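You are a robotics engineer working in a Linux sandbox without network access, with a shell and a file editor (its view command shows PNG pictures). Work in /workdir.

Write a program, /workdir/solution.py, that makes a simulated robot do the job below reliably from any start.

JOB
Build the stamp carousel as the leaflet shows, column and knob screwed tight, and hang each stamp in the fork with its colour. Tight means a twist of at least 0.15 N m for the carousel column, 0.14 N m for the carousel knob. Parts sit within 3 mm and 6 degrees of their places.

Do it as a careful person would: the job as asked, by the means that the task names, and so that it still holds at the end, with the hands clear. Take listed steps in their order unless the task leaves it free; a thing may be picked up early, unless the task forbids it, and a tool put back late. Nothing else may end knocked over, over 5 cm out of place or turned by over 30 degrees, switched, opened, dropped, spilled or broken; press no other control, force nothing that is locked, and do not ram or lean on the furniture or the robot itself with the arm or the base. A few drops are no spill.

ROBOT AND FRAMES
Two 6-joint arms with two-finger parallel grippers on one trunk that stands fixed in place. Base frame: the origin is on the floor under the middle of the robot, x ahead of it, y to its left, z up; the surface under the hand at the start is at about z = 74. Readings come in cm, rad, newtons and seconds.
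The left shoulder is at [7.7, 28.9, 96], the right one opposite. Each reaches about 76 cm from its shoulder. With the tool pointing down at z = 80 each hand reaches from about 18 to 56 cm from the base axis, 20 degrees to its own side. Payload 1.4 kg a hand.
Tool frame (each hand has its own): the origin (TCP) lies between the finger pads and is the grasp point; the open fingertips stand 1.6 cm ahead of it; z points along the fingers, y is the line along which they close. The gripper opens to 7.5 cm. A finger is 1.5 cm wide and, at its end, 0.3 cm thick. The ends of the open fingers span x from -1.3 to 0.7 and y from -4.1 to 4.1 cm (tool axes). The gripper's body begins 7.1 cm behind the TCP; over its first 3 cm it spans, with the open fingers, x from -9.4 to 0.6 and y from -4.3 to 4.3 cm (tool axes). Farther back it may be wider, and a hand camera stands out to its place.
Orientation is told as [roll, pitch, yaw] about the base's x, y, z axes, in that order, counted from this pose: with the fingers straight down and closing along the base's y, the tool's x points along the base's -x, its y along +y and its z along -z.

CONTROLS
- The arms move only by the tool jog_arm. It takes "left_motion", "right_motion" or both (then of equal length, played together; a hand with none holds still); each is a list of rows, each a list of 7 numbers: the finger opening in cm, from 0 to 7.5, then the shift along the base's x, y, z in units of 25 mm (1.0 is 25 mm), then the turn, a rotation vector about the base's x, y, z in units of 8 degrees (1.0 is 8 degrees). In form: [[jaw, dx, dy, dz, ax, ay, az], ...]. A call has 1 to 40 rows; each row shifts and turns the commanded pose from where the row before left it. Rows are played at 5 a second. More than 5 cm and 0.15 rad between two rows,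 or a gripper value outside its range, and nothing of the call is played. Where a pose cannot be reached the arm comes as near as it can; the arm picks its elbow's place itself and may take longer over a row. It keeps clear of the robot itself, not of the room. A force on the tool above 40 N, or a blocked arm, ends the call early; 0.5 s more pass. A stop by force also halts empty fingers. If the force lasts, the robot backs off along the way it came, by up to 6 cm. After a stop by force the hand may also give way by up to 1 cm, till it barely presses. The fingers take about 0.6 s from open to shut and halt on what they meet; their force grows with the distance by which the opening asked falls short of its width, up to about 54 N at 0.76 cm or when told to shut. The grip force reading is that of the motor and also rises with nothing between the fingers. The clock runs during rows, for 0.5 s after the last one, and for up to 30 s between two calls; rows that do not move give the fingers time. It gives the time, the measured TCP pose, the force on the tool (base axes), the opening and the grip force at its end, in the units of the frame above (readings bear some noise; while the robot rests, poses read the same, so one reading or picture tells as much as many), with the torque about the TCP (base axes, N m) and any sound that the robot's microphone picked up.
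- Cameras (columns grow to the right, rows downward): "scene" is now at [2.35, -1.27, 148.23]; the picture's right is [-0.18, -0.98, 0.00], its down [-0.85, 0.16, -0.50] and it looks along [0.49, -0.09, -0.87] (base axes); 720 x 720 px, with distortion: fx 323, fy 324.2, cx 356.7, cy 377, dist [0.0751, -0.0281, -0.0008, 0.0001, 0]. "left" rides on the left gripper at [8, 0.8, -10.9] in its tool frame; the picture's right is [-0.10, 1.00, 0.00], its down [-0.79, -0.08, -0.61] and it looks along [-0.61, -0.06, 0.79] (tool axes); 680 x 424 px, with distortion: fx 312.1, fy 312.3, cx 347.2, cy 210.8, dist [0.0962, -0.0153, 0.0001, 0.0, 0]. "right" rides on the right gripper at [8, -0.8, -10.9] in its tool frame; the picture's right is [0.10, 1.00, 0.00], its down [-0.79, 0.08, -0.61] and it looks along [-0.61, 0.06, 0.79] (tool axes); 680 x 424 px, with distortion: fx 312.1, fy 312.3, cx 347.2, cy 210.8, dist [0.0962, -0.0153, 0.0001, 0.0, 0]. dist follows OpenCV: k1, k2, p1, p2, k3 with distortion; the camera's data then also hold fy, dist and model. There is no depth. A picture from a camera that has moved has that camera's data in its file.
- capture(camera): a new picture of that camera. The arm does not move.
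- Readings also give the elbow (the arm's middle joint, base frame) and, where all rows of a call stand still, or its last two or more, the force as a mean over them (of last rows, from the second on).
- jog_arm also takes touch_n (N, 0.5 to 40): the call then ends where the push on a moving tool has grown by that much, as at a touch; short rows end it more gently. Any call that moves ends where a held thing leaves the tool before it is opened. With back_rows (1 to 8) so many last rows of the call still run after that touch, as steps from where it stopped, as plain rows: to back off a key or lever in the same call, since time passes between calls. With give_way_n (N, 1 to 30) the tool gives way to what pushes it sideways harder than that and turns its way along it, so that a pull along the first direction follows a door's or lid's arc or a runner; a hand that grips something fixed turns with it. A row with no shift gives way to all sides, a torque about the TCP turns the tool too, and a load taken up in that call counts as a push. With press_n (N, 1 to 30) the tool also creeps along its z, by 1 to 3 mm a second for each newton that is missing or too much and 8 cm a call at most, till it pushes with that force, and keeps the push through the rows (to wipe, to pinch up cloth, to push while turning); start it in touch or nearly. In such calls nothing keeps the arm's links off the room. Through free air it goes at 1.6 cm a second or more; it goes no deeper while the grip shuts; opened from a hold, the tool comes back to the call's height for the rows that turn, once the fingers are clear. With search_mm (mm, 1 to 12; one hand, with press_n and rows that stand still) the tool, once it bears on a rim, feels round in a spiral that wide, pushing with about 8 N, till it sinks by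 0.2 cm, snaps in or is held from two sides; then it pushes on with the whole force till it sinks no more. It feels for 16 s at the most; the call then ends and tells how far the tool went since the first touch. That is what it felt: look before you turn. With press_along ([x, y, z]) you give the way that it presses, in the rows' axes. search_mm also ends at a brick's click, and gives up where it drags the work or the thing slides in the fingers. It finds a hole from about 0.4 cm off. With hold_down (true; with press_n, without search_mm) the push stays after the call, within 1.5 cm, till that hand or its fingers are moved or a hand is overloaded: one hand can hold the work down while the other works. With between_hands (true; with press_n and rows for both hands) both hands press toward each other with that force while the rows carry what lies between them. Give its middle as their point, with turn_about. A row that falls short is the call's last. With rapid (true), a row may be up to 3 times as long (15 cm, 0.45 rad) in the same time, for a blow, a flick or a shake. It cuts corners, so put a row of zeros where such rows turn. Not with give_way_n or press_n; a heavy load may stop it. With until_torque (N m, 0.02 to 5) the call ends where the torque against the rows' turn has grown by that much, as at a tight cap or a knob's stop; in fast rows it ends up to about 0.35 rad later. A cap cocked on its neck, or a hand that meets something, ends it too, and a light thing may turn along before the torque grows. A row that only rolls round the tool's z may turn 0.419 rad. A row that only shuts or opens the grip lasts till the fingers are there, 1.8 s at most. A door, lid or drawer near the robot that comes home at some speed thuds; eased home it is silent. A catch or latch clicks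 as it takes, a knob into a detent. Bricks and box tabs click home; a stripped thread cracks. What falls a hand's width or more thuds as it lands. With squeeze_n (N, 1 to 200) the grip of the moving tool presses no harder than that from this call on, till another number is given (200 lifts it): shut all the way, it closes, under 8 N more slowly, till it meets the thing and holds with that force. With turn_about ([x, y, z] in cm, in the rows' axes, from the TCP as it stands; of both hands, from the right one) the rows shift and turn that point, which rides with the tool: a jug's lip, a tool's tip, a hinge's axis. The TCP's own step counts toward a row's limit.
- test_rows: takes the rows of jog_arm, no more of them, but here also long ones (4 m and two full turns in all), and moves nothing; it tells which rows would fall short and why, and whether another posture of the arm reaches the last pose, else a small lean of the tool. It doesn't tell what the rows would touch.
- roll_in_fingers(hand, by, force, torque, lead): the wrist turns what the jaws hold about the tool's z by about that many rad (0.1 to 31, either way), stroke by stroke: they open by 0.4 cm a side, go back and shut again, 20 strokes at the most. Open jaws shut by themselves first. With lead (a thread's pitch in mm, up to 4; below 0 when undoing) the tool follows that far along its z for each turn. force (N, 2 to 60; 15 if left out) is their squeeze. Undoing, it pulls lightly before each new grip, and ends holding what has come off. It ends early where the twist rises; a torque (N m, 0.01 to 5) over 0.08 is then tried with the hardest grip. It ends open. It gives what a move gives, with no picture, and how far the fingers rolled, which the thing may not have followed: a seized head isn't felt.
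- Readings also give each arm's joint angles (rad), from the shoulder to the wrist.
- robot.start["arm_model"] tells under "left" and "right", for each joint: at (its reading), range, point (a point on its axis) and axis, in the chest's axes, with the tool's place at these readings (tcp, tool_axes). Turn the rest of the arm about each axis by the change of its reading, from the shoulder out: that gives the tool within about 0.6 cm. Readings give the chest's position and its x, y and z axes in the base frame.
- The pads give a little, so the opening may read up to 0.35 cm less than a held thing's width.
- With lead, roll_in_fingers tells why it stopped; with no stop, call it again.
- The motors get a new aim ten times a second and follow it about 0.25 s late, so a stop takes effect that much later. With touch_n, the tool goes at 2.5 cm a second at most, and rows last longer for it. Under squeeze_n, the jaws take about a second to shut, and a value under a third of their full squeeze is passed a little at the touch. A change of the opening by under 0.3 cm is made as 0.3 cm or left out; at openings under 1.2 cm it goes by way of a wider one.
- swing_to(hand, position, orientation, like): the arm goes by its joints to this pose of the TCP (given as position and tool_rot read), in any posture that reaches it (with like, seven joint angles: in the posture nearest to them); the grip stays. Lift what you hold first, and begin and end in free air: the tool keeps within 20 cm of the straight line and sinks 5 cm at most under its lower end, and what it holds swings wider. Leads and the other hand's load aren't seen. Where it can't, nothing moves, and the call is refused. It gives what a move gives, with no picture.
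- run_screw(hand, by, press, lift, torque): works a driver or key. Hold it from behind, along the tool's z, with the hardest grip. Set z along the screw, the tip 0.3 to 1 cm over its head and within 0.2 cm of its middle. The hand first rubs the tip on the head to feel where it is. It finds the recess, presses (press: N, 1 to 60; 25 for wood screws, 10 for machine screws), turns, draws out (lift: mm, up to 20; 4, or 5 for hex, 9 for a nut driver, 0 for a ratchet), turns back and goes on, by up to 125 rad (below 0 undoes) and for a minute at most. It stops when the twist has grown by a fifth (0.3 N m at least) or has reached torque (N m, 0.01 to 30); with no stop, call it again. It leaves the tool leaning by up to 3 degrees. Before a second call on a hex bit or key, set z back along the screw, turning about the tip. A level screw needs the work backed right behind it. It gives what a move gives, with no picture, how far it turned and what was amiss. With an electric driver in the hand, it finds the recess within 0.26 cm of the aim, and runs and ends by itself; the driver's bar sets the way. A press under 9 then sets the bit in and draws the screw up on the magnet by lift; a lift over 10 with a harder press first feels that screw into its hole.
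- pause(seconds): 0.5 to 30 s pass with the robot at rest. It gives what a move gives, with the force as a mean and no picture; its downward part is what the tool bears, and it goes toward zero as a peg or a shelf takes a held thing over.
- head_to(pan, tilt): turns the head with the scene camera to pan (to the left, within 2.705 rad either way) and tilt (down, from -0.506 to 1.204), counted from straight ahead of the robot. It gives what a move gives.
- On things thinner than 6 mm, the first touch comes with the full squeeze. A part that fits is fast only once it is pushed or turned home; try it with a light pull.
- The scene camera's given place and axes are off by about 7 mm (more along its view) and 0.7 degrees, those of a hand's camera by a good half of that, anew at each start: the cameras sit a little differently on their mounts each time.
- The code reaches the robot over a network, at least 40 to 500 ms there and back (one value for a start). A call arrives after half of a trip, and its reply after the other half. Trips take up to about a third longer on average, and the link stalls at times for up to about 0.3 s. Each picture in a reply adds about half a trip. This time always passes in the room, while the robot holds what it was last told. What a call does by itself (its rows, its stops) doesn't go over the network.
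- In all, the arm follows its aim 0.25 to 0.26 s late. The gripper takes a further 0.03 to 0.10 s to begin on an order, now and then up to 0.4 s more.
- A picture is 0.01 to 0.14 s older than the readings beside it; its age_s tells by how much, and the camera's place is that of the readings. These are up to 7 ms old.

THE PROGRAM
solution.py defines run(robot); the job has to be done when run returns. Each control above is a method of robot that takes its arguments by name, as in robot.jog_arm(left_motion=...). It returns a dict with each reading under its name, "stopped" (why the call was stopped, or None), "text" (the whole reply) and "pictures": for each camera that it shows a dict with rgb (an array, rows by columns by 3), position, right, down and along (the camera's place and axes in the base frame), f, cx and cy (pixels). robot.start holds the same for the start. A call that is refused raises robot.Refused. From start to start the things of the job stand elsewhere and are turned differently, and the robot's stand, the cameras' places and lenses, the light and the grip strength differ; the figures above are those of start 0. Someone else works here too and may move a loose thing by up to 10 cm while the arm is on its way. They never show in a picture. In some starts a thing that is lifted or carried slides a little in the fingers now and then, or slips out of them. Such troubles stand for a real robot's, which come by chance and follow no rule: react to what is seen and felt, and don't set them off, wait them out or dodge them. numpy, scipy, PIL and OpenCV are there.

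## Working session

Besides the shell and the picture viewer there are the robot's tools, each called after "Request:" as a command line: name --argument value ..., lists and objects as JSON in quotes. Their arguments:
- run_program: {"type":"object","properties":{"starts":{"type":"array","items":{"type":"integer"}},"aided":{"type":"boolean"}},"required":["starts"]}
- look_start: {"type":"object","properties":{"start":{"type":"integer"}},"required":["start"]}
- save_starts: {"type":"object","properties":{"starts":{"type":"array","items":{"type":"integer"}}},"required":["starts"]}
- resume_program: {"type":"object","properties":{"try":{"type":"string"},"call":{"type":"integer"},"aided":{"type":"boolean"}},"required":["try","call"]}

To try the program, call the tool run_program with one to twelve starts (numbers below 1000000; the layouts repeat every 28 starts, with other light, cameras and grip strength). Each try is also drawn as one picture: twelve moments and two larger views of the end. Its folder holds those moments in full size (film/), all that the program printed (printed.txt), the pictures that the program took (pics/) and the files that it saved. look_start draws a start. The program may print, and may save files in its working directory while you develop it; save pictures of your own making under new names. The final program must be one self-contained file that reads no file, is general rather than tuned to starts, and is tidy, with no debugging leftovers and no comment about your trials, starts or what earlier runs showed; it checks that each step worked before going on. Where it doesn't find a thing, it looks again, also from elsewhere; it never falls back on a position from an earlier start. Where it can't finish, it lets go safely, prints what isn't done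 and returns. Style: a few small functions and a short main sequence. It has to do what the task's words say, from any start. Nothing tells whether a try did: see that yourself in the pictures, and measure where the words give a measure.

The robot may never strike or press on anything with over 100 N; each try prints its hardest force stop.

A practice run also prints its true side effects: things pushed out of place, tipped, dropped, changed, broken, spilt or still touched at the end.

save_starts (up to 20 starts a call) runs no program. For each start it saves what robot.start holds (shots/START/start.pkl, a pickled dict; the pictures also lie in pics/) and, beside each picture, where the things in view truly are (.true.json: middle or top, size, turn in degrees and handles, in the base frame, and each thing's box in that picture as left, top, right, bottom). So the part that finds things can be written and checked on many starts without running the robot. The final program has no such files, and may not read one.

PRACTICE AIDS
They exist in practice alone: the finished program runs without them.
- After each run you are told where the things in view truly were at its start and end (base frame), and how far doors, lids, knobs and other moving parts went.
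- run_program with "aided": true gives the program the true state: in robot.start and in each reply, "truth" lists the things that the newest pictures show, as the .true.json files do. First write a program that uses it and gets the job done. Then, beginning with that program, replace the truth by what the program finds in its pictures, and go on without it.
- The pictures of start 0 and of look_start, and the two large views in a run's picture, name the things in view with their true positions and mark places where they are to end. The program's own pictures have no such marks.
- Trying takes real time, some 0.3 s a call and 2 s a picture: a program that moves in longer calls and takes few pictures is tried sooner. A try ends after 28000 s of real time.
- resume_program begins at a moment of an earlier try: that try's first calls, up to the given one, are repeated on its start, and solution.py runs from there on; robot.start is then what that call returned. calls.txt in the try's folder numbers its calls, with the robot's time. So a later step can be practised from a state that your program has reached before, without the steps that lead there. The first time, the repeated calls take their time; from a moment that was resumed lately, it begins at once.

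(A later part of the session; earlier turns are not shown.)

```bash
cd /workdir; cat src/e_job.py
```

```text
# ---------------------------------------------------------------- picking up and setting down

LEANS = np.radians(np.arange(-135, 136, 5))
SPINS = turn(Z, circle(36))
SLIDE = np.array([.1, .005, .1, .003, .03, .01])  # how far a thing may slide in the fingers unnoticed
BACK = shift(z=-4.5)  # from a grasp to where the hand waits before it

# ways: the poses that the thing is to pass through, a row for each choice; every: which of the spins it may have;
# lean: how far the fingers may lean from its axis; tolls: what is still to be paid after each way.
Goal = namedtuple("Goal", "ways every lean tolls", defaults=(1, np.pi, (0,)))
Plan = namedtuple("Plan", "cost arm grasp goal")
REGRIP = 25  # the cost of setting a thing down and taking it anew


def opening_for(thing):
    return thing.kind.width + 2.4


def grasps(thing, lean):
    """Tool poses in the thing's frame, by lean and spin; a stamp that lies may be taken squarely by its block."""
    def reaching(floor, leans, spins):
        height = floor + 0.6 * (abs(np.cos(leans)) + abs(np.sin(leans)))
        return spins @ (shift(z=height) @ turn(Y, -leans) @ DOWN @ shift(.1, 0, -1))[:, None]

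    leans = LEANS[abs(LEANS) <= lean]
    return np.vstack([reaching(thing.kind.floor, leans, SPINS),
                      reaching(.1, leans[(abs(leans) > 1.6) & ("stamp" in thing.name)], SPINS[::9].repeat(9, 0))])


def way_costs(around, goal, choices):
    """What each of the goal's ways costs with each grasp, the hand's retreat included."""
    poses = goal.ways[:, :, None, None] @ choices
    cost = around.rate(np.concatenate([poses, poses[:, -1:] @ BACK], axis=1))
    return 3 * cost.mean(1) + np.reshape(goal.tolls, (-1, 1, 1))


def plan_for(arm, thing, start, goal):
    """The best grasp with which this arm can both take the thing at the start and bring it to the goal."""
    around, choices = Surroundings(arm, opening_for(thing)), grasps(thing, goal.lean)
    there = start @ choices
    cost = around.rate(np.array([there, there @ BACK, shift(z=3) @ there])).sum(0)
    able = np.isfinite(cost).any(1)
    if not able.any():
        return Plan(np.inf, arm, None, goal)
    choices = choices[able]
    ends = way_costs(around, goal, choices).min(0).reshape(len(choices), -1, goal.every)
    cost = cost[able] + np.tile(ends.min(1), ends.shape[1]) + 8 * (1 + choices[..., Z, Z])
    return Plan(cost.min(), arm, choices.reshape(-1, 4, 4)[cost.argmin()], goal)


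def cheapest(bench, thing, start, goals):
    return min((plan_for(arm, thing, start, goal) for arm in bench.arms for goal in goals), key=lambda plan: plan.cost)


def beneath(thing, pose):
    return shift(*pose[:2, 3], apply(pose, thing.shape.skin)[:, Z].min())


def as_it_leans(thing):
    """Rests that keep the thing's tilt, facing every way."""
    return SPINS[::3] @ inv(beneath(thing, thing.pose)) @ thing.pose


def stops(bench, thing, rests):
    """A goal made of the rests at some free places, nearer and farther from the arm on the thing's side."""
    arm = bench.left if thing.pose[Y, 3] > 0 else bench.right
    spots = [bench.free_spot(thing, arm.base.pose[:2, 3], distance) for distance in (31, 41, 49)]
    return Goal(np.array([[spot @ rest] for spot in spots for rest in rests]), 9 if len(rests) > 1 else 1)


def plan_pick(bench, thing, goal):
    """A plan for the goal, or else for a stop on the table, upright or lying, from which the goal is nearer."""
    goals = [goal]
    best = cheapest(bench, thing, thing.pose, goals)
    fallen = [rest for rest in thing.kind.rests if 1 < tilt(rest) < 2][::2]
    for rests in ([EYE], as_it_leans(thing) if tilt(thing.pose) < .6 else fallen):
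        if len(rests) and not thing.parent and best.cost > 15 + REGRIP * len(goals):
            stop = stops(bench, thing, rests)
            goals.append(stop._replace(tolls=[REGRIP + cheapest(bench, thing, way[0], goals).cost for way in stop.ways]))
            best = cheapest(bench, thing, thing.pose, goals)
    if best.cost == np.inf:
        raise Setback("no hand can get at it")
    return best


def grab(bench, thing, goal):
    """Grips the thing; gives the plan that its grasp was chosen for."""
    for _ in range(5):
        plan, before = plan_pick(bench, thing, goal), thing.pose
        arm = plan.arm
        bench.park(bench.other(arm))
        arm.jaw = opening_for(thing)
        travel(arm, arm.solve(before @ plan.grasp @ BACK))
        if thing not in bench.look(arm, [thing]):
            thing.forget()
            raise Setback("it isn't where it was")
        if norm(untwist(inv(before) @ thing.pose) * [1, 1, 1, 5, 5, 5]) < 1.5:
            break
    else:
        raise Setback("it can't be made out from close by")
    arm.straight(thing.pose @ plan.grasp @ shift(z=-2.2), thing.pose @ plan.grasp)
    bench.look(arm)
    arm.settle(thing.pose @ plan.grasp, .18)
    take(arm, thing)
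    return plan


def fits_gap(arm, thing):
    return -.45 < arm.gap - thing.kind.width < (.6 if "stamp" in thing.name else .25)


def check_hold(bench, arm, thing):
    """Sees how the thing sits in the fingers, in which it may have slid; gives all that was seen."""
    if arm.gap < SHUT:
        raise Setback("it has slipped out of the fingers")
    thing.loosen(SLIDE)
    seen = bench.look(arm)
    if thing not in seen or not fits_gap(arm, thing):
        drop, swing = grid(np.arange(0, 1.6 if fits_gap(arm, thing) else 6, .5), np.arange(-.75, .8, .25)).T
        bench.refind(thing, arm, shift(z=-drop) @ arm.tool.pose @ turn(Y, swing) @ thing.local, 3 * SLIDE,
                     .62 if fits_gap(arm, thing) else .3)
    return seen


def take(arm, thing, squeeze=200):
    """Shuts the fingers, which draw the thing's axis into the plane between them."""
    arm.grip(0, squeeze)
    if not fits_gap(arm, thing):
        raise Setback("the fingers missed it")
    held = inv(arm.tool.pose) @ thing.pose
    held = shift(z=1) @ twist(np.r_[0, 0, 0, np.cross(held[:3, Z], unit(held[:3, Z] * [1, 0, 1]))]) @ shift(z=-1) @ held
    thing.put(arm.tool, arm.tool.pose @ shift(y=-held[Y, 3]) @ held, (.1, .03, .08, .01, .02, .03))


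def best_way(arm, thing, goal):
    """The goal's way and spin that suit the grasp as it is."""
    spins = SPINS[::goal.every]
    cost = way_costs(Surroundings(arm, opening_for(thing), spare=.4), goal, spins[None] @ inv(thing.local))
    if cost.min() == np.inf:
        raise Setback("it sits badly in the fingers")
    way, spin = divmod(cost.argmin(), len(spins))
    return goal.ways[way] @ spins[spin]


def release(arm, opening):
    arm.bear(0)
    arm.grip(opening)
    arm.straight(arm.tool.pose @ BACK)


def let_go(arm, thing, support, pose, spread):
    thing.put(support, pose, spread)
    release(arm, opening_for(thing))


def set_down(bench, arm, thing, place):
    travel(arm, arm.solve(shift(z=2.5) @ place @ inv(thing.local)))
    check_hold(bench, arm, thing)
    arm.straight(*shift(z=[1, -.4]) @ place @ inv(thing.local), pace=.5)
    rest = beneath(thing, place) @ upright(place) if tilt(place) < .6 else place
    let_go(arm, thing, None, rest, (.4, .4, .02, .003, .003, .1))
    bench.look(arm, [thing])


def fetch(bench, thing, goal):
    """Gives the arm that has lifted the thing with a grasp that suits the goal."""
    for _ in range(4):
        plan = grab(bench, thing, goal)
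        plan.arm.load = thing.kind.weight
        plan.arm.straight(shift(z=3) @ plan.arm.tool.pose)
        check_hold(bench, plan.arm, thing)
        if plan.goal is goal:
            return plan.arm
        set_down(bench, plan.arm, thing, *best_way(plan.arm, thing, plan.goal))
    raise Setback("no grasp suits its place")


def set_foot(bench, foot):
    goal = Goal(bench.free_spot(foot, (33, -6), 0)[None, None])
    arm = fetch(bench, foot, goal)
    set_down(bench, arm, foot, *best_way(arm, foot, goal))


# ---------------------------------------------------------------- putting together

NUDGE = (.1, .1, 0, 0, 0, 0)  # how far the foot may have slid on the table
PLAY = (.03, .03, .15, .01, .01, .1)  # how loosely a part sits on its base
# For each part: what it goes on, at which height on that it meets it, and at which it ends.
SEATS = {"column": ("foot", STUD, BOSS),
         "first collar": ("column", COLUMN, SHOULDER),
         "wheel": ("column", COLUMN, SHOULDER + COLLAR),
         "second collar": ("column", COLUMN, SHOULDER + COLLAR + HUB),
         "knob": ("column", COLUMN, SPINDLE)}
THREADS = {"column": .5, "knob": .7}  # how far over its seat a screwed part takes the thread
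TIGHT = 0.28  # N m as read: the twist that is asked for, the wrist's friction and some to spare
SWING = (.02, .02, 0, .02, .02, .08)  # how far the wheel may have rocked and turned unnoticed


def over(part, base, height, x=0., y=0.):
    """The tool pose that holds the part on the base's axis at that height."""
    return base.pose @ shift(x, y, height) @ upright(inv(base.pose) @ part.pose) @ inv(part.local)


def place_on(part, base):
    return (inv(base.pose) @ part.pose)[:3, 3]


def watch(bench, arm):
    """Brings the idle hand's camera to where it sees the carousel from the side."""
    poses = (shift(*bench.things["foot"].pose[:2, 3], TABLE + 17) @ turn(Z, -arm.sign * np.radians(np.arange(50, 115, 10)))
             @ shift(-19) @ turn(Y, -np.radians(42)) @ DOWN)
    arm.grip(WIDE)
    travel(arm, arm.solve(poses[Surroundings(arm).rate(poses).argmin()]))


def line_up(bench, arm, part, base, height):
    """Holds the part right over its base, as both hands' cameras see it."""
    for attempt in range(4):
        if base not in check_hold(bench, arm, part) | bench.look(bench.other(arm)):
            raise Setback(f"the {base.name} isn't where it was")
        if attempt and norm(place_on(part, base)[:2]) < .12:
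            break
        arm.settle(over(part, base, height), .1)


def swivel(arm, axis, start, way, angle=4.4):
    """Turns the tool from the start about the axis, clockwise or back, by the angle or as far as the wrist goes."""
    path = arm.solve(axis @ turn(Z, -way * np.arange(0, angle, .05)) @ inv(axis) @ start)
    arm.drive(path[:max(1, np.cumprod(way * path[:, 5] < 1.9).sum())])


def stroke(arm, part, base, press):
    arm.load = -press
    swivel(arm, base.pose, over(part, base, place_on(part, base)[Z]), 1, 1.4)


def holds_fast(arm, part):
    """Tries the part in the hand with a light pull."""
    start, arm.load = arm.tool.pose, part.kind.weight
    arm.straight(shift(z=1.2) @ start, pace=.5)
    arm.bear(arm.load)
    return arm.tool.pose[Z, 3] < start[Z, 3] + .7


def takes_thread(arm, part, base):
    stroke(arm, part, base, 3)
    if holds_fast(arm, part):
        return True
    swivel(arm, base.pose, arm.tool.pose, -1)
    return False


def goes_down(arm, part, base, height, radius):
    """Lowers the part along the axis; with a radius, it feels round for the way with a light push."""
    arm.straight(over(part, base, height - .4), pace=.3)
    if radius:
        ring = np.arange(0, 8 * np.pi, .4)
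        x, y = radius * np.sin(ring / 8) * [np.cos(ring), np.sin(ring)]
        arm.drive(arm.solve(over(part, base, place_on(part, base)[Z] - .35, x, y)), .3)
        arm.straight(over(part, base, height - .4), pace=.3)
    return place_on(part, base)[Z] < height + .3


def sink(arm, part, base, height):
    if not any(goes_down(arm, part, base, height, radius) and (part.name not in THREADS or takes_thread(arm, part, base))
               for radius in (0, .45, .7, .9)):
        raise Setback("it doesn't go on")


def bring(bench, part):
    """Gives the arm that holds the part, lined up over its base or still on it from an earlier attempt."""
    name, mouth, seat = SEATS[part.name]
    base, mounted, screwed = bench.things[name], part.parent, part.name in THREADS
    goal = Goal((base.pose @ shift(z=[mouth + 2, seat]))[None], 1, 0 if screwed else np.pi)
    if mounted:
        arm = grab(bench, part, goal).arm
    else:
        arm = fetch(bench, part, goal)
        travel(arm, arm.solve(best_way(arm, part, goal)[0] @ inv(part.local)))
    watch(bench, bench.other(arm))
    if not mounted:
        if screwed:
            swivel(arm, base.pose, arm.tool.pose, -1)
        bench.things["foot"].loosen(NUDGE)
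        line_up(bench, arm, part, base, mouth + .6)
    return arm, base, mouth, seat


def check_seat(bench, arm, part, base, seat):
    seen = bench.look(bench.other(arm)) | bench.look(arm)
    if part not in seen or norm(place_on(part, base) - seat * UP) > .25:
        raise Setback("it isn't in its place")


def slip_on(bench, part):
    arm, base, mouth, seat = bring(bench, part)
    for height in (mouth - .7, SPINDLE - .7, seat):
        if height == seat or place_on(part, base)[Z] > height:
            sink(arm, part, base, height)
    let_go(arm, part, base, over(part, base, seat) @ part.local, PLAY)
    check_seat(bench, arm, part, base, seat)


def screw_on(bench, part):
    """Turns the part down stroke by stroke, with a squeeze that slips before the thread can take harm."""
    started = part.parent
    arm, base, mouth, seat = bring(bench, part)
    if not started:
        sink(arm, part, base, seat + THREADS[part.name])
    depth = inv(part.local)[Z, 3]
    squeeze = 19
    arm.grip(0, squeeze)
    for _ in range(45):
        stroke(arm, part, base, squeeze / 4)
        if arm.torque > TIGHT:
            break
        squeeze += 4 * (arm.torque > TIGHT / 2)
        if arm.q[5] > 1.6 or arm.torque > TIGHT / 2:
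            start = over(part, base, place_on(part, base)[Z])
            arm.bear(0)
            arm.grip(opening_for(part))
            part.put(base, start @ part.local, PLAY)
            swivel(arm, base.pose, start, -1)
            bench.things["foot"].loosen(NUDGE)
            bench.look(arm)
            bench.look(bench.other(arm))
            hand = inv(part.pose) @ arm.tool.pose
            arm.settle(part.pose @ shift(*depth * UP - hand[:3, 3]) @ hand, .25)
            take(arm, part, squeeze)
    else:
        raise Setback("it doesn't get tight")
    let_go(arm, part, base, over(part, base, seat) @ part.local, PLAY)
    bench.things["foot"].loosen(NUDGE)
    check_seat(bench, arm, part, base, seat)


def fork_for(bench, stamp, radius=FORK, rise=0.):
    angle = STAMP_COLOURS.index(stamp.name.split()[0]) * np.pi / 4
    return bench.things["wheel"].pose @ turn(Z, angle) @ shift(radius, 0, PLATE - CHIN + rise)


def off_fork(bench, stamp):
    """How far the stamp's neck is from its place."""
    return norm((stamp.pose - fork_for(bench, stamp)) @ [0, 0, CHIN, 1])


def hang(bench, stamp):
    """Slides the stamp's neck into its fork and lowers its head on to the prongs."""
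    def goal():
        return Goal(fork_for(bench, stamp, np.array([MOUTH + 2.3, FORK]), .8)[None], 9)

    def held_at(radius, rise):
        return fork_for(bench, stamp, radius, rise) @ spin @ inv(stamp.local)

    def look():
        wheel.loosen(SWING)
        if wheel not in check_hold(bench, arm, stamp) and wheel not in bench.look(None):
            raise Setback("the wheel isn't as it was")

    wheel, mounted = bench.things["wheel"], stamp.parent
    arm = grab(bench, stamp, goal()).arm if mounted else fetch(bench, stamp, goal())
    if mounted:
        spin = upright(inv(fork_for(bench, stamp)) @ stamp.pose)
    else:
        spin = inv(goal().ways[0, 0]) @ best_way(arm, stamp, goal())[0]
        travel(arm, arm.solve(held_at(MOUTH + 2.3, .8)))
        look()
        arm.straight(held_at(MOUTH + .8, .8))
        arm.settle(held_at(MOUTH + .8, .8), .25)
    arm.straight(held_at(FORK, .6), pace=.5)
    look()
    arm.settle(held_at(FORK, .4), .15)
    arm.straight(held_at(FORK, -.1), pace=.3)
    let_go(arm, stamp, wheel, held_at(FORK, 0) @ stamp.local, (.2, .2, .1, .03, .03, .1))
    wheel.loosen(SWING)
    if stamp not in bench.look(arm) or off_fork(bench, stamp) > .25:
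        raise Setback("it isn't in its place")


# ---------------------------------------------------------------- the job

def support_of(bench, arm, thing):
    """What would keep the held thing if it were let go here."""
    if thing.name in SEATS:
        name, mouth, _ = SEATS[thing.name]
        x, y, z = place_on(thing, bench.things[name])
        if np.hypot(x, y) < .8 and (z < mouth - .4 or thing.name in THREADS and z < mouth + .4 and holds_fast(arm, thing)):
            return bench.things[name]
    elif "stamp" in thing.name and off_fork(bench, thing) < 1.3:
        return bench.things["wheel"]
    return None


def put_away(bench, arm, thing):
    """Leaves the held thing on what it has been put on, or else sets it on the table, upright if that can be done."""
    check_hold(bench, arm, thing)
    support = support_of(bench, arm, thing)
    if support:
        return let_go(arm, thing, support, thing.pose, (.2, .2, .8, .04, .04, .1))
    arm.straight(shift(z=1.5) @ arm.tool.pose)
    bench.park(bench.other(arm))
    try:
        place, = best_way(arm, thing, stops(bench, thing, [EYE]))
    except Setback:
        place, = best_way(arm, thing, stops(bench, thing, as_it_leans(thing)))
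    return set_down(bench, arm, thing, place)


def free_hands(bench):
    for arm in bench.arms:
        for thing in bench.things.values():
            if thing.parent is arm.tool:
                put_away(bench, arm, thing) if arm.gap > SHUT else thing.forget()
        if arm.jaw == 0:
            release(arm, 5)


def take_stock(bench):
    free_hands(bench)
    for arm in bench.arms:
        bench.park(arm)
    wheel = bench.things["wheel"]
    if wheel not in bench.look(None, [thing for thing in bench.things.values() if not thing.shape]) and wheel.parent:
        bench.refind(wheel, None, wheel.pose @ wheel.kind.rests, (.1, .1, .1, .02, .02, .1))


def persist(bench, step, thing, attempts):
    """Tells whether the step has worked within so many attempts."""
    for _ in range(attempts):
        try:
            take_stock(bench)
            if not thing.shape:
                bench.hunt(thing)
            step(bench, thing)
            return True
        except Setback as setback:
            print(f"Setback with the {thing.name}: {setback}")
    return False


def unhung(bench):
    """Looks at the carousel from both sides; gives the stamps that don't hang in their forks."""
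    stamps = [bench.things[colour + " stamp"] for colour in STAMP_COLOURS]
    for arm in bench.arms if any(stamp.parent for stamp in stamps) else ():
        with suppress(Setback):
            take_stock(bench)
            watch(bench, arm)
            for stamp in stamps:
                stamp.loosen((.1, .1, 0, 0, 0, .03))
            bench.look(arm)
    for stamp in stamps:
        if stamp.parent and not stamp.held and stamp.credit < 0.2:
            stamp.forget()
    return [stamp for stamp in stamps if not stamp.shape or off_fork(bench, stamp) > .25]


def withdraw(bench):
    """Leaves both hands empty and clear of the work."""
    for _ in range(3):
        with suppress(Setback):
            return take_stock(bench)
    for arm in bench.arms:
        with suppress(Setback):
            release(arm, 5)


ASSEMBLY = {"foot": set_foot, "column": screw_on, "first collar": slip_on, "wheel": slip_on,
            "second collar": slip_on, "knob": screw_on}


def run(robot):
    bench = Bench(robot)
    bench.survey()
    undone = list(ASSEMBLY)
    while undone and persist(bench, ASSEMBLY[undone[0]], bench.things[undone[0]], 6):
        undone.pop(0)
    stamps = unhung(bench)
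    for _ in range(0 if undone else 3):
        for stamp in stamps:
            persist(bench, hang, stamp, 2)
        stamps = stamps and unhung(bench)
    withdraw(bench)
    undone += [stamp.name for stamp in stamps]
    print("Not in place: " + ", ".join(undone) if undone else "The carousel is built and all stamps hang.")
```

```bash
cd /workdir; cat src/c_arm.py src/d_bench.py
```

```text
# ---------------------------------------------------------------- arms

JOINT_AXES = (Z, Y, Y, Y, Z, X)
JOINT_PLACES = [EYE, shift(2), shift(z=26.4), shift(24.5, 0, 6), shift(7.4), EYE]
JOINT_RANGE = np.array([[-1.9, -1.5, -1.0, -1.535, -1.535, -2.059], [1.9, 2.05, 1.45, 1.535, 1.535, 2.059]])
STRETCHED = -0.7  # with the elbow much straighter than this, the arm shakes
FLANGE = turn(Y, np.pi / 2) @ shift(4.4, 0, 16.63)
MASSES = {1: (1.5, (0, 0, 13.2)), 2: (1.0, (12.2, 0, 3)), 3: (.45, (3.7, 0, 3)), 4: (.4, (2, 0, 0)), 5: (.7, (8, 0, -1))}
STIFFNESS = np.array([80, 80, 80, 10, 10, 10])  # N m per rad
DOWN = turn(Y, np.pi)  # the tool with its fingers straight down
SLACK = np.array([.05, .05, .05, .002, .002, .002])  # what the arm's model leaves unexplained
BIAS = np.radians([0, .2, .2, .1, 0, 0])  # how far the joints rest from their aims
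WIDE, SHUT = 7.5, 0.3  # finger gaps


class Setback(Exception):
    """A step has not worked."""


def chain(base, q, errors=(EYE,) * 6):
    frames = [base]
    for i, axis in enumerate(JOINT_AXES):
        frames.append(frames[-1] @ JOINT_PLACES[i] @ turn(axis, q[..., i]) @ errors[i])
    return frames[1:]


def joints_for(pose):
    """The joint angles of an ideal arm for a tool pose in its base's frame; NaN beyond its reach."""
    wrist = pose @ inv(FLANGE)
    x, y, z = (wrist[..., i, 3] for i in range(3))
    azimuth = np.arctan2(y, x)
    wrist = turn(Z, -azimuth) @ wrist
    pitch = np.arctan2(-wrist[..., Z, X], wrist[..., X, X])
    wrist = turn(Y, -pitch) @ wrist
    out, up = np.hypot(x, y) - 2 - 7.4 * np.cos(pitch), z + 7.4 * np.sin(pitch)
    upper, fore = 26.4, np.hypot(24.5, 6)
    cosine = (out ** 2 + up ** 2 - upper ** 2 - fore ** 2) / (2 * upper * fore)
    bend = np.arccos(np.where(abs(cosine) < 1, cosine, np.nan))
    shoulder = np.arctan2(out, up) - np.arctan2(fore * np.sin(bend), upper + fore * cosine)
    elbow = bend + np.arctan2(6, 24.5) - np.pi / 2
    return np.stack([azimuth, shoulder, elbow, pitch - shoulder - elbow, np.arctan2(wrist[..., Y, X], wrist[..., X, X]),
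                     np.arctan2(wrist[..., Z, Y], wrist[..., Z, Z])], -1)


def reachable(q):
    if not np.isfinite(q).all():
        raise Setback("it is out of reach")
    return q


def weight_torques(q, masses=MASSES):
    frames = chain(EYE, q)
    torques = np.zeros(q.shape)
    for link, (mass, centre) in masses.items():
        for i in range(1, link + 1):
            lever = apply(frames[link], [centre])[..., 0, :] - frames[i][..., :3, 3]
            torques[..., i] -= 0.0981 * mass * (np.cross(lever, UP) * frames[i][..., :3, JOINT_AXES[i]]).sum(-1)
    return torques


def load_torques(q, load):
    return weight_torques(q, {5: (load / 9.81, FLANGE[:3, 3])})


def droop(q):
    """What play and sag add to the wrist's angles behind the motors."""
    torques = weight_torques(q) * [0, 0, 0, 1, 1, 0]
    return np.radians(0.2 * np.tanh(torques / 0.15) + 0.19 * torques)


def friction(q, load):
    """How far each joint trails its aim while it moves."""
    torques = abs(weight_torques(q) + load_torques(q, load))
    return np.radians([.62, .8, .6, 1.1, 1, .82] + torques * [0, .1, .09, .2, .2, 0])


def camera_pose(data):
    pose = shift(*data["position"])
    pose[:3, :3] = np.transpose([data["right"], data["down"], data["along"]])
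    return twist(untwist(pose))


class Arm:
    def __init__(self, robot, belief, side):
        self.robot, self.side, self.sign = robot, side, 1 if side == "left" else -1
        self.base = Node(belief, None, shift(6, 30 * self.sign, 96), (1, 1, .8, .004, .012, .007))
        self.links = []
        for axis, spread, shape in zip(JOINT_AXES, (.001, .008, .008, .05, .05, .05), link_shapes()):
            self.links.append(Node(belief, (self.links or [self.base])[-1], EYE, np.eye(6)[3 + axis] * spread, shape))
        self.tool = Node(belief, self.links[-1], FLANGE, SLACK)
        self.q = np.zeros(6)
        self.aim = self.read(robot.start)
        mount = inv(self.aim) @ camera_pose(robot.start["pictures"][side])
        self.camera = Node(belief, self.tool, mount, (.35, .25, .42, .004, .004, .004))
        self.jaw = WIDE
        self.load = 0.  # the newtons that the tool bears up; below zero it presses down
        self.adrift = False  # a stop has left the robot's own aim unknown

    def read(self, reply):
        self.gap = reply[self.side + "_finger_gap"]
        self.torque = reply[self.side + "_wrist_torque"][Z]
        self.tool.shape = hand_shape(round(self.gap, 1))
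        roll, pitch, yaw = reply[self.side + "_tool_rot"]
        pose = shift(*reply[self.side + "_position"]) @ turn(Z, yaw) @ turn(Y, pitch) @ turn(X, roll) @ DOWN
        self.take_pose(pose)
        return pose

    def take_pose(self, pose):
        q = joints_for(inv(self.base.given) @ pose)
        if np.isfinite(q).all():
            keep = np.exp(-0.02 - 2 * norm(q - self.q))
            self.q = q
            self.tool.loosen(SLACK * np.sqrt(1 - keep ** 2), keep)
            self.base.loosen(SLACK * np.sqrt(1 - keep ** 2) / 3)
            for link, place, axis, angle in zip(self.links, JOINT_PLACES, JOINT_AXES, q + droop(q)):
                link.given = place @ turn(axis, angle)

    def frames(self, q):
        """Where the six links and, last, the tool truly are at these joint readings."""
        frames = chain(self.base.pose, q + droop(q), [link.error for link in self.links])
        return frames + [frames[-1] @ self.tool.local]

    def solve(self, pose, margin=-0.15):
        """The joint readings that truly bring the tool to the pose; NaN where there are none."""
        q = joints_for(inv(self.base.pose) @ pose @ inv(self.tool.error))
        q = q - droop(q) - [untwist(link.error)[3 + axis] for link, axis in zip(self.links, JOINT_AXES)]
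        within = ((q > JOINT_RANGE[0] + margin) & (q < JOINT_RANGE[1] - margin)).all(-1, keepdims=True)
        return np.where(within, q, np.nan)

    def play(self, poses, **options):
        """Sends the aim through the poses."""
        rows = []
        for pose in poses:
            step = np.r_[(pose - self.aim)[:3, 3] / 2.5, untwist(pose @ inv(self.aim))[3:] / np.radians(8)]
            parts = 1 + int(max(norm(step[:3]) / 1.95, norm(step[3:]) / 1.06))
            rows += [[float(self.jaw), *(step / parts).tolist()]] * parts
            self.aim = pose
        for first in range(0, len(rows), 40):
            reply = self.robot.jog_arm(**{self.side + "_motion": rows[first:first + 40]}, **options)
            pose = self.read(reply)
            if reply["stopped"] or "out of reach" in reply["text"]:
                self.aim, self.adrift = pose, True
                raise Setback(reply["stopped"] or "the arm can't get there")

    def realign(self):
        """Tells the robot the aim outright, since rows only shift it."""
        angles = Rotation.from_matrix((self.aim @ DOWN)[:3, :3]).as_euler("xyz")
        self.read(self.robot.swing_to(hand=self.side, position=self.aim[:3, 3].tolist(), orientation=angles.tolist()))
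        self.adrift = False

    def steer(self, path):
        aims = np.clip(path - BIAS - load_torques(path, self.load) / STIFFNESS, *JOINT_RANGE)
        self.play(chain(self.base.given, aims)[-1] @ FLANGE)

    def drive(self, path, pace=4.0):
        """Follows the joint path at up to pace cm a row, leading each joint by its friction."""
        path = np.vstack([self.q, reachable(path)])
        tool = self.frames(path)[-1]
        steps = untwist(inv(tool[:-1]) @ tool[1:])
        effort = np.r_[0, np.cumsum(np.maximum(norm(steps[:, :3], axis=1) / pace, norm(steps[:, 3:], axis=1) / .135))]
        count = np.arange(int(effort[-1]) + 3) + 1
        ramp = np.r_[0, np.cumsum(np.minimum(np.minimum(1.5 * count, count[::-1] ** 1.6 / 2), 3))]
        path = np.transpose([np.interp(ramp / ramp[-1] * effort[-1], effort, joint) for joint in path.T])
        lead = np.tanh(np.diff(path, axis=0) / 1e-4) * friction(path[1:], self.load)
        self.steer(np.vstack([path[1:] + lead, path[-1] + lead[-1], path[-1]]))

    def straight(self, *poses, pace=1.5):
        path = [a @ twist(np.linspace(0, untwist(inv(a) @ b), 7)[1:]) for a, b in zip((self.tool.pose,) + poses, poses)]
        self.drive(self.solve(np.vstack(path)), pace)

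    def settle(self, pose, tolerance):
        """Leans on each joint's friction, a little more each time, till the tool rests at the pose."""
        q, lead = reachable(self.solve(pose)), np.zeros(6)
        for _ in range(5):
            if norm((self.tool.pose - pose)[:3, 3] * [1, 1, .6]) < tolerance:
                break
            miss = (q - self.q) * (abs(q - self.q) > .0025)
            lead = np.select([miss * lead > 0, miss == 0], [lead + 1.2 * miss, .8 * lead],
                             .75 * np.sign(miss) * friction(q, self.load))
            self.steer((q + lead)[None])

    def bear(self, load):
        """Stays where it is, with no other force on the tool than this load."""
        self.load = load
        self.steer(self.q[None])

    def grip(self, opening, squeeze=200):
        self.jaw = opening
        self.play([self.aim] * 2, squeeze_n=squeeze)

    def posture(self, x, y, z, yaw, pitch):
        """Joint readings for a tool pose that is given as for the left arm."""
        return self.solve(shift(x, y * self.sign, z) @ turn(Z, np.radians(yaw) * self.sign)
                          @ turn(Y, -np.radians(pitch)) @ DOWN)


# ---------------------------------------------------------------- keeping clear

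HIT = 1000.0
# How far the shoulder leans back and the elbow folds on the way.
DETOURS = [(0, 0), (.12, 0), (.25, 0), (.4, 0), (.1, -.2), (.2, -.35), (.5, .4), (.8, .5)]


def off_robot(points):
    """How far the points are from the robot's trunk, shoulders and mast."""
    x, y, z = points[..., X], abs(points[..., Y]), points[..., Z]
    return np.min([np.maximum(x - 16.5, z - 90), np.maximum(np.hypot(x - 6, y - 30) - 6.5, z - 102),
                   np.hypot(x + 3, y) - 4.5], axis=0)


class Surroundings:
    """Tells how near an arm and its load come to everything else.

    With an opening it looks ahead to a grasp: the hand is then that wide open and the other arm out of the way.
    Spare is the share of its margins that it insists on.
    """

    def __init__(self, arm, opening=None, spare=1.):
        self.arm, self.spare = arm, spare
        nodes = [node for node in arm.base.belief.nodes if node.shape and (isinstance(node, Thing) or not opening)]
        self.others = cKDTree(np.vstack([apply(node.pose, node.shape.skin) for node in nodes
                                         if not node.rides_on(arm.base)]))
        self.hand = hand_shape(round(opening, 1)).skin if opening else arm.tool.shape.skin
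        self.margins = np.r_[np.full(sum(len(link.shape.skin) for link in arm.links[2:4]), 2.),
                             0.25 + 0.08 * norm(self.hand, axis=1)]
        for node in nodes:
            if isinstance(node, Thing) and node.rides_on(arm.tool) and not opening:
                load = apply(inv(arm.tool.pose) @ node.pose, node.shape.skin[::1 + len(node.shape.skin) // 400])
                self.hand, self.margins = np.vstack([self.hand, load]), np.r_[self.margins, np.full(len(load), .5)]

    def crowding(self, q, berth, lift=0.):
        """A cost for each set of joint readings: HIT or more for a collision, less for coming within the berth."""
        frames = self.arm.frames(q)
        points = np.concatenate([apply(frames[i], self.arm.links[i].shape.skin) for i in (2, 3)]
                                + [apply(frames[-1], self.hand)], axis=1) + lift * UP
        room = np.min([self.others.query(points, distance_upper_bound=2 + berth)[0], points[..., Z] - TABLE,
                       off_robot(points) - 1], axis=0)
        return ((1 - (room - self.margins) / berth).clip(0) ** 2 + HIT * (room < self.spare * self.margins)).sum(1)

    def rate(self, poses):
        """A cost for each tool pose, from its crowding and the arm's posture."""
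        q = self.arm.solve(poses, 0.15 * self.spare - 0.08)
        able = np.isfinite(q[..., 0])
        cost = np.full(able.shape, np.inf)
        if able.any():
            q = q[able]
            cost[able] = (0.3 * self.crowding(q, 1.0, 0.5) + 0.4 * (q[:, 4:] ** 2).sum(1)
                          + 500 * (STRETCHED - q[:, 2]).clip(0) ** 2
                          + 3 * np.exp(-np.minimum(q - JOINT_RANGE[0], JOINT_RANGE[1] - q) / 0.2).sum(1))
        return np.where(cost < 0.3 * HIT, cost, np.inf)

    def route(self, goal):
        """A joint path to the goal, by way of two points that a random search moves clear of everything."""
        def weigh(vias):
            stops = np.vstack([self.arm.q, vias, goal])
            lengths = norm(np.diff(stops, axis=0) * [40, 35, 25, 18, 15, 8], axis=1)
            path = np.vstack([np.linspace(a, b, int(length / 1.5) + 2)[1:]
                              for a, b, length in zip(stops, stops[1:], lengths)])
            crowding = self.crowding(path, 2.5)
            return lengths.sum() + crowding.sum(), crowding, vias, path

        ends = np.array([self.arm.q, goal])
        inside = JOINT_RANGE * 0.96
        inside[:, 0], inside[0, 2] = np.sort(ends[:, 0]) + [-.3, .3], min(STRETCHED, *ends[:, 2])
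        best = min((weigh(np.clip(ends + np.array([0, -back, fold, back - fold, 0, 0]), *inside))
                    for back, fold in DETOURS), key=lambda w: w[0])
        for attempt in range(200):
            clear = best[1].max() < max(best[1][0], best[1][-1]) + HIT / 2
            if clear and (attempt > 25 or best[1].sum() < 3 * (1 + best[1][0] + best[1][-1]) < HIT):
                return best[3]
            other = weigh(np.clip(best[2] + RANDOM.normal(size=(2, 6)) * RANDOM.choice([.04, .1, .25]), *inside))
            best = min(best, other, key=lambda w: w[0])
        raise Setback("no clear way")


def travel(arm, goal):
    if norm(reachable(goal) - arm.q) > 0.03:
        arm.drive(Surroundings(arm).route(goal))


# ---------------------------------------------------------------- finding things

LOOKOUTS = [(27, 36, 97, -15, 0), (40, 25, 97, 3, 13), (36, 8, 96, -15, 10), (27, 22, 92, -50, -5), (38, 44, 94, 10, 0)]


def credit(thing, fit):
    """How well the fit bears the thing out: a half-hidden outline counts less, and so does a part on its side."""
    fallen = fit.pose is not None and tilt(fit.pose) > 0.6
    return fit.quality - 0.4 * max(0, 0.85 - fit.shown) - fallen * (0.04 if "stamp" in thing.name else 0.22)


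class Bench:
    """The robot, and what it knows of the things on the table."""

    def __init__(self, robot):
        self.robot, self.belief = robot, Belief()
        self.left, self.right = self.arms = [Arm(robot, self.belief, side) for side in ("left", "right")]
        self.head = Node(self.belief, spread=(.45, .45, .7, .009, .009, .009))
        self.things = {name: Thing(self.belief, name, kind) for name, kind in catalogue().items()}

    def capture(self, arm):
        """A picture from the arm's camera, or with no arm from the head's."""
        name = arm.side if arm else "scene"
        data = self.robot.capture(camera=name)["pictures"][name]
        if arm:
            arm.take_pose(camera_pose(data) @ inv(arm.camera.given))
        else:
            self.head.given = camera_pose(data)
        return Picture(data, arm.camera if arm else self.head)

    def track(self, node, picture):
        """Looks for the node where it should be and learns from it; gives the fit."""
        slope = self.belief.sensitivity(node, picture.camera)
        fit = picture.fit(node, node.shape, node.pose, slope @ self.belief.cov @ slope.T)
        if fit.quality > FAIR:
            self.belief.update(node, picture.camera, fit)
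        return fit

    def on_board(self, points):
        """How far the points lie within the board's edge."""
        board = self.things["board"]
        return (BOARD[:2] - abs(apply(inv(board.pose), points)[:, :2])).min(1) - (0 if board.shape else np.inf)

    def ground(self, thing, pose):
        """The height at which the thing would rest there, and the spread of its pose."""
        if not thing.kind.width:
            return TABLE, [1.5, 2, .02, .002, .001, .05]
        if thing.name == "wheel":  # it may sit on its peg
            return TABLE + 1, [.6, .6, .5, .04, .04, .08]
        inward = self.on_board([pose[:3, 3]])[0]
        reach = norm(apply(pose, thing.kind.shape.skin)[:, :2] - pose[:2, 3], axis=1).max()
        if -reach - 0.5 < inward < 0.6:
            return TABLE + .4, [.5, .5, .25, .35 / reach, .35 / reach, .13]
        return TABLE + BOARD[Z] * (inward > 0), [.4, .4, *([.02, .003, .003] if tilt(pose) < 1 else [.08, .04, .04]), .13]

    def guesses(self, thing, picture, rests):
        """The most promising poses for the thing, with their spreads, from all over the table."""
        def laid(rest, point, height):
            pivot = apply(rest, [thing.pivot])[0]
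            return shift(*(eye + (point - eye) * (height + pivot[Z] - eye[Z]) / (point[Z] - eye[Z]) - pivot)) @ rest

        eye = picture.camera.pose[:3, 3]
        alike = picture.likeness(thing.kind.paint[0][2])
        step = 0.25 if thing.kind.shape.ball[1] < 8 else 0.5
        points = grid(np.arange(19, 76 if thing.kind.width else 90, step), np.arange(-57, 57, step),
                      [TABLE + .3 + apply(rests[0], [thing.pivot])[0, Z]])
        pixels = picture.project(EYE, points)
        points = points[(picture.lookup(cv2.dilate(alike, np.ones((15, 15)))[None], 0, pixels[:, None]) > 0.25)
                        & picture.inside(pixels) | (thing.name == "board")]
        points = points[picture.in_view(thing, EYE, points)]
        tiles = points[:, :2] // 7 @ [100, 1]
        ranked = []
        for tile in (points[tiles == number] for number in np.unique(tiles)):
            moves = picture.project(EYE, tile) - picture.project(EYE, [tile.mean(0)])
            scores = np.array([picture.promise(thing, laid(rest, tile.mean(0), TABLE + .3), moves, alike) for rest in rests])
            ranked.append((scores.max(), [(rests[i], tile[scores[i].argmax()]) for i in np.argsort(-scores.max(1))]))
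        ranked.sort(key=lambda entry: -entry[0])
        least = 0.45 if thing.kind.paint[0][2] in PLAIN else 0.65
        for score, choices in ranked[:5]:
            for rest, point in (3 * choices)[:16 if thing.name == "wheel" else 3] if score > max(least, 0.8 * ranked[0][0]) else ():
                height, spread = self.ground(thing, laid(rest, point, TABLE + .3))
                yield laid(rest, point, height), spread

    def taken(self, thing, pose, claim):
        """Whether the thing's twin is at that place, or another part with a better claim to it."""
        return any(norm(apply(other.pose, [other.pivot]) - apply(pose, [thing.pivot])) < 1.7
                   and (other.kind.paint == thing.kind.paint or other.credit > claim + 0.1)
                   for other in self.things.values() if other.shape and other.kind.width and other is not thing)

    def search(self, thing, picture):
        """Looks for the thing all over the picture; tells whether it fits somewhere better than where it was."""
        best, found = max(thing.credit + 0.04, GOOD), None
        for standing in (True, False):
            rests = [rest for rest in thing.kind.rests if (tilt(rest) < 1) == standing]
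            for pose, spread in self.guesses(thing, picture, rests) if rests and best < 0.76 else ():
                fit = picture.fit(thing, thing.kind.shape, pose, thing.doubt(pose, spread))
                if credit(thing, fit) > best and not self.taken(thing, fit.pose, credit(thing, fit)):
                    best, found = credit(thing, fit), (fit.pose, spread)
        if found:
            thing.shape, thing.credit = thing.kind.shape, best
            thing.put(None, *found)
            self.track(thing, picture)
        return bool(found)

    def refind(self, thing, arm, poses, spread, least=GOOD):
        """Looks for a held or mounted thing that has slid or turned to one of the poses."""
        picture, back = self.capture(arm), inv(thing.parent.pose)
        fit = max((picture.fit(thing, thing.shape, pose, thing.doubt(back @ pose, spread)) for pose in poses),
                  key=lambda fit: fit.quality)
        if fit.quality > least:
            thing.put(thing.parent, fit.pose, spread)
            self.track(thing, picture)

    def look(self, arm, wanted=()):
        """Takes a picture and learns from all it shows; gives the things that it confirms."""
        picture = self.capture(arm)
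        eye = picture.camera.pose[:3, 3]
        seen, missed = set(), set()
        for thing in sorted((thing for thing in self.things.values() if thing.shape),
                            key=lambda thing: (not thing.kind.width, norm(thing.pose[:3, 3] - eye) / thing.shape.skin[:, X].max())):
            fit = self.track(thing, picture)
            if fit.quality > FAIR:
                seen.add(thing)
            if fit.shown > 0.6:
                thing.credit = credit(thing, fit)
                if thing not in seen and thing.kind.width:
                    missed.add(thing)
        for thing in self.things.values():
            if (thing in missed or thing in wanted and thing.credit < 0.75) and not thing.parent:
                if self.search(thing, picture):
                    seen.add(thing)
        return seen

    def other(self, arm):
        return self.right if arm is self.left else self.left

    def free_spot(self, thing, centre, distance):
        """A level place with room around it, about so far from the centre."""
        clutter = np.vstack([apply(other.pose, other.shape.skin) for other in self.things.values()
                             if other.shape and other is not thing])
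        spots = grid(np.arange(29, 60), np.arange(-42, 43), [TABLE])
        inward, size = self.on_board(spots), thing.kind.shape.ball[1]
        clear = cKDTree(clutter[clutter[:, Z] > TABLE + 1]).query(spots + 7 * UP)[0]
        cost = (abs(norm(spots[:, :2] - centre, axis=1) - distance) + 0.3 * (10 + size / 2 - clear).clip(0) ** 2
                + 4 * (size + 2.5 - abs(inward)).clip(0) ** 2)
        return shift(*spots[cost.argmin()] + UP * BOARD[Z] * (inward[cost.argmin()] > 0))

    def hunt(self, thing):
        """Looks for the thing from one place after the other."""
        for lookout in LOOKOUTS:
            for arm in self.arms:
                self.park(self.other(arm))
                travel(arm, arm.posture(*lookout))
                for eye in (None, arm):
                    if thing in self.look(eye, [thing]):
                        return
        raise Setback("it is nowhere to be seen")

    def park(self, arm):
        travel(arm, arm.posture(*LOOKOUTS[0]))
        if arm.adrift:
            with suppress(self.robot.Refused):
                arm.realign()

    def survey(self):
        """Finds everything with the head's camera and calibrates both arms on it."""
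        self.robot.head_to(pan=0, tilt=1.05)
        for arm in self.arms:
            self.park(arm)
        self.look(None, self.things.values())
        for arm in self.arms:
            travel(arm, arm.posture(*LOOKOUTS[1]))
            self.track(arm.tool, self.capture(arm))
            self.look(arm, [thing for thing in self.things.values() if thing.kind.width or not thing.shape])
```

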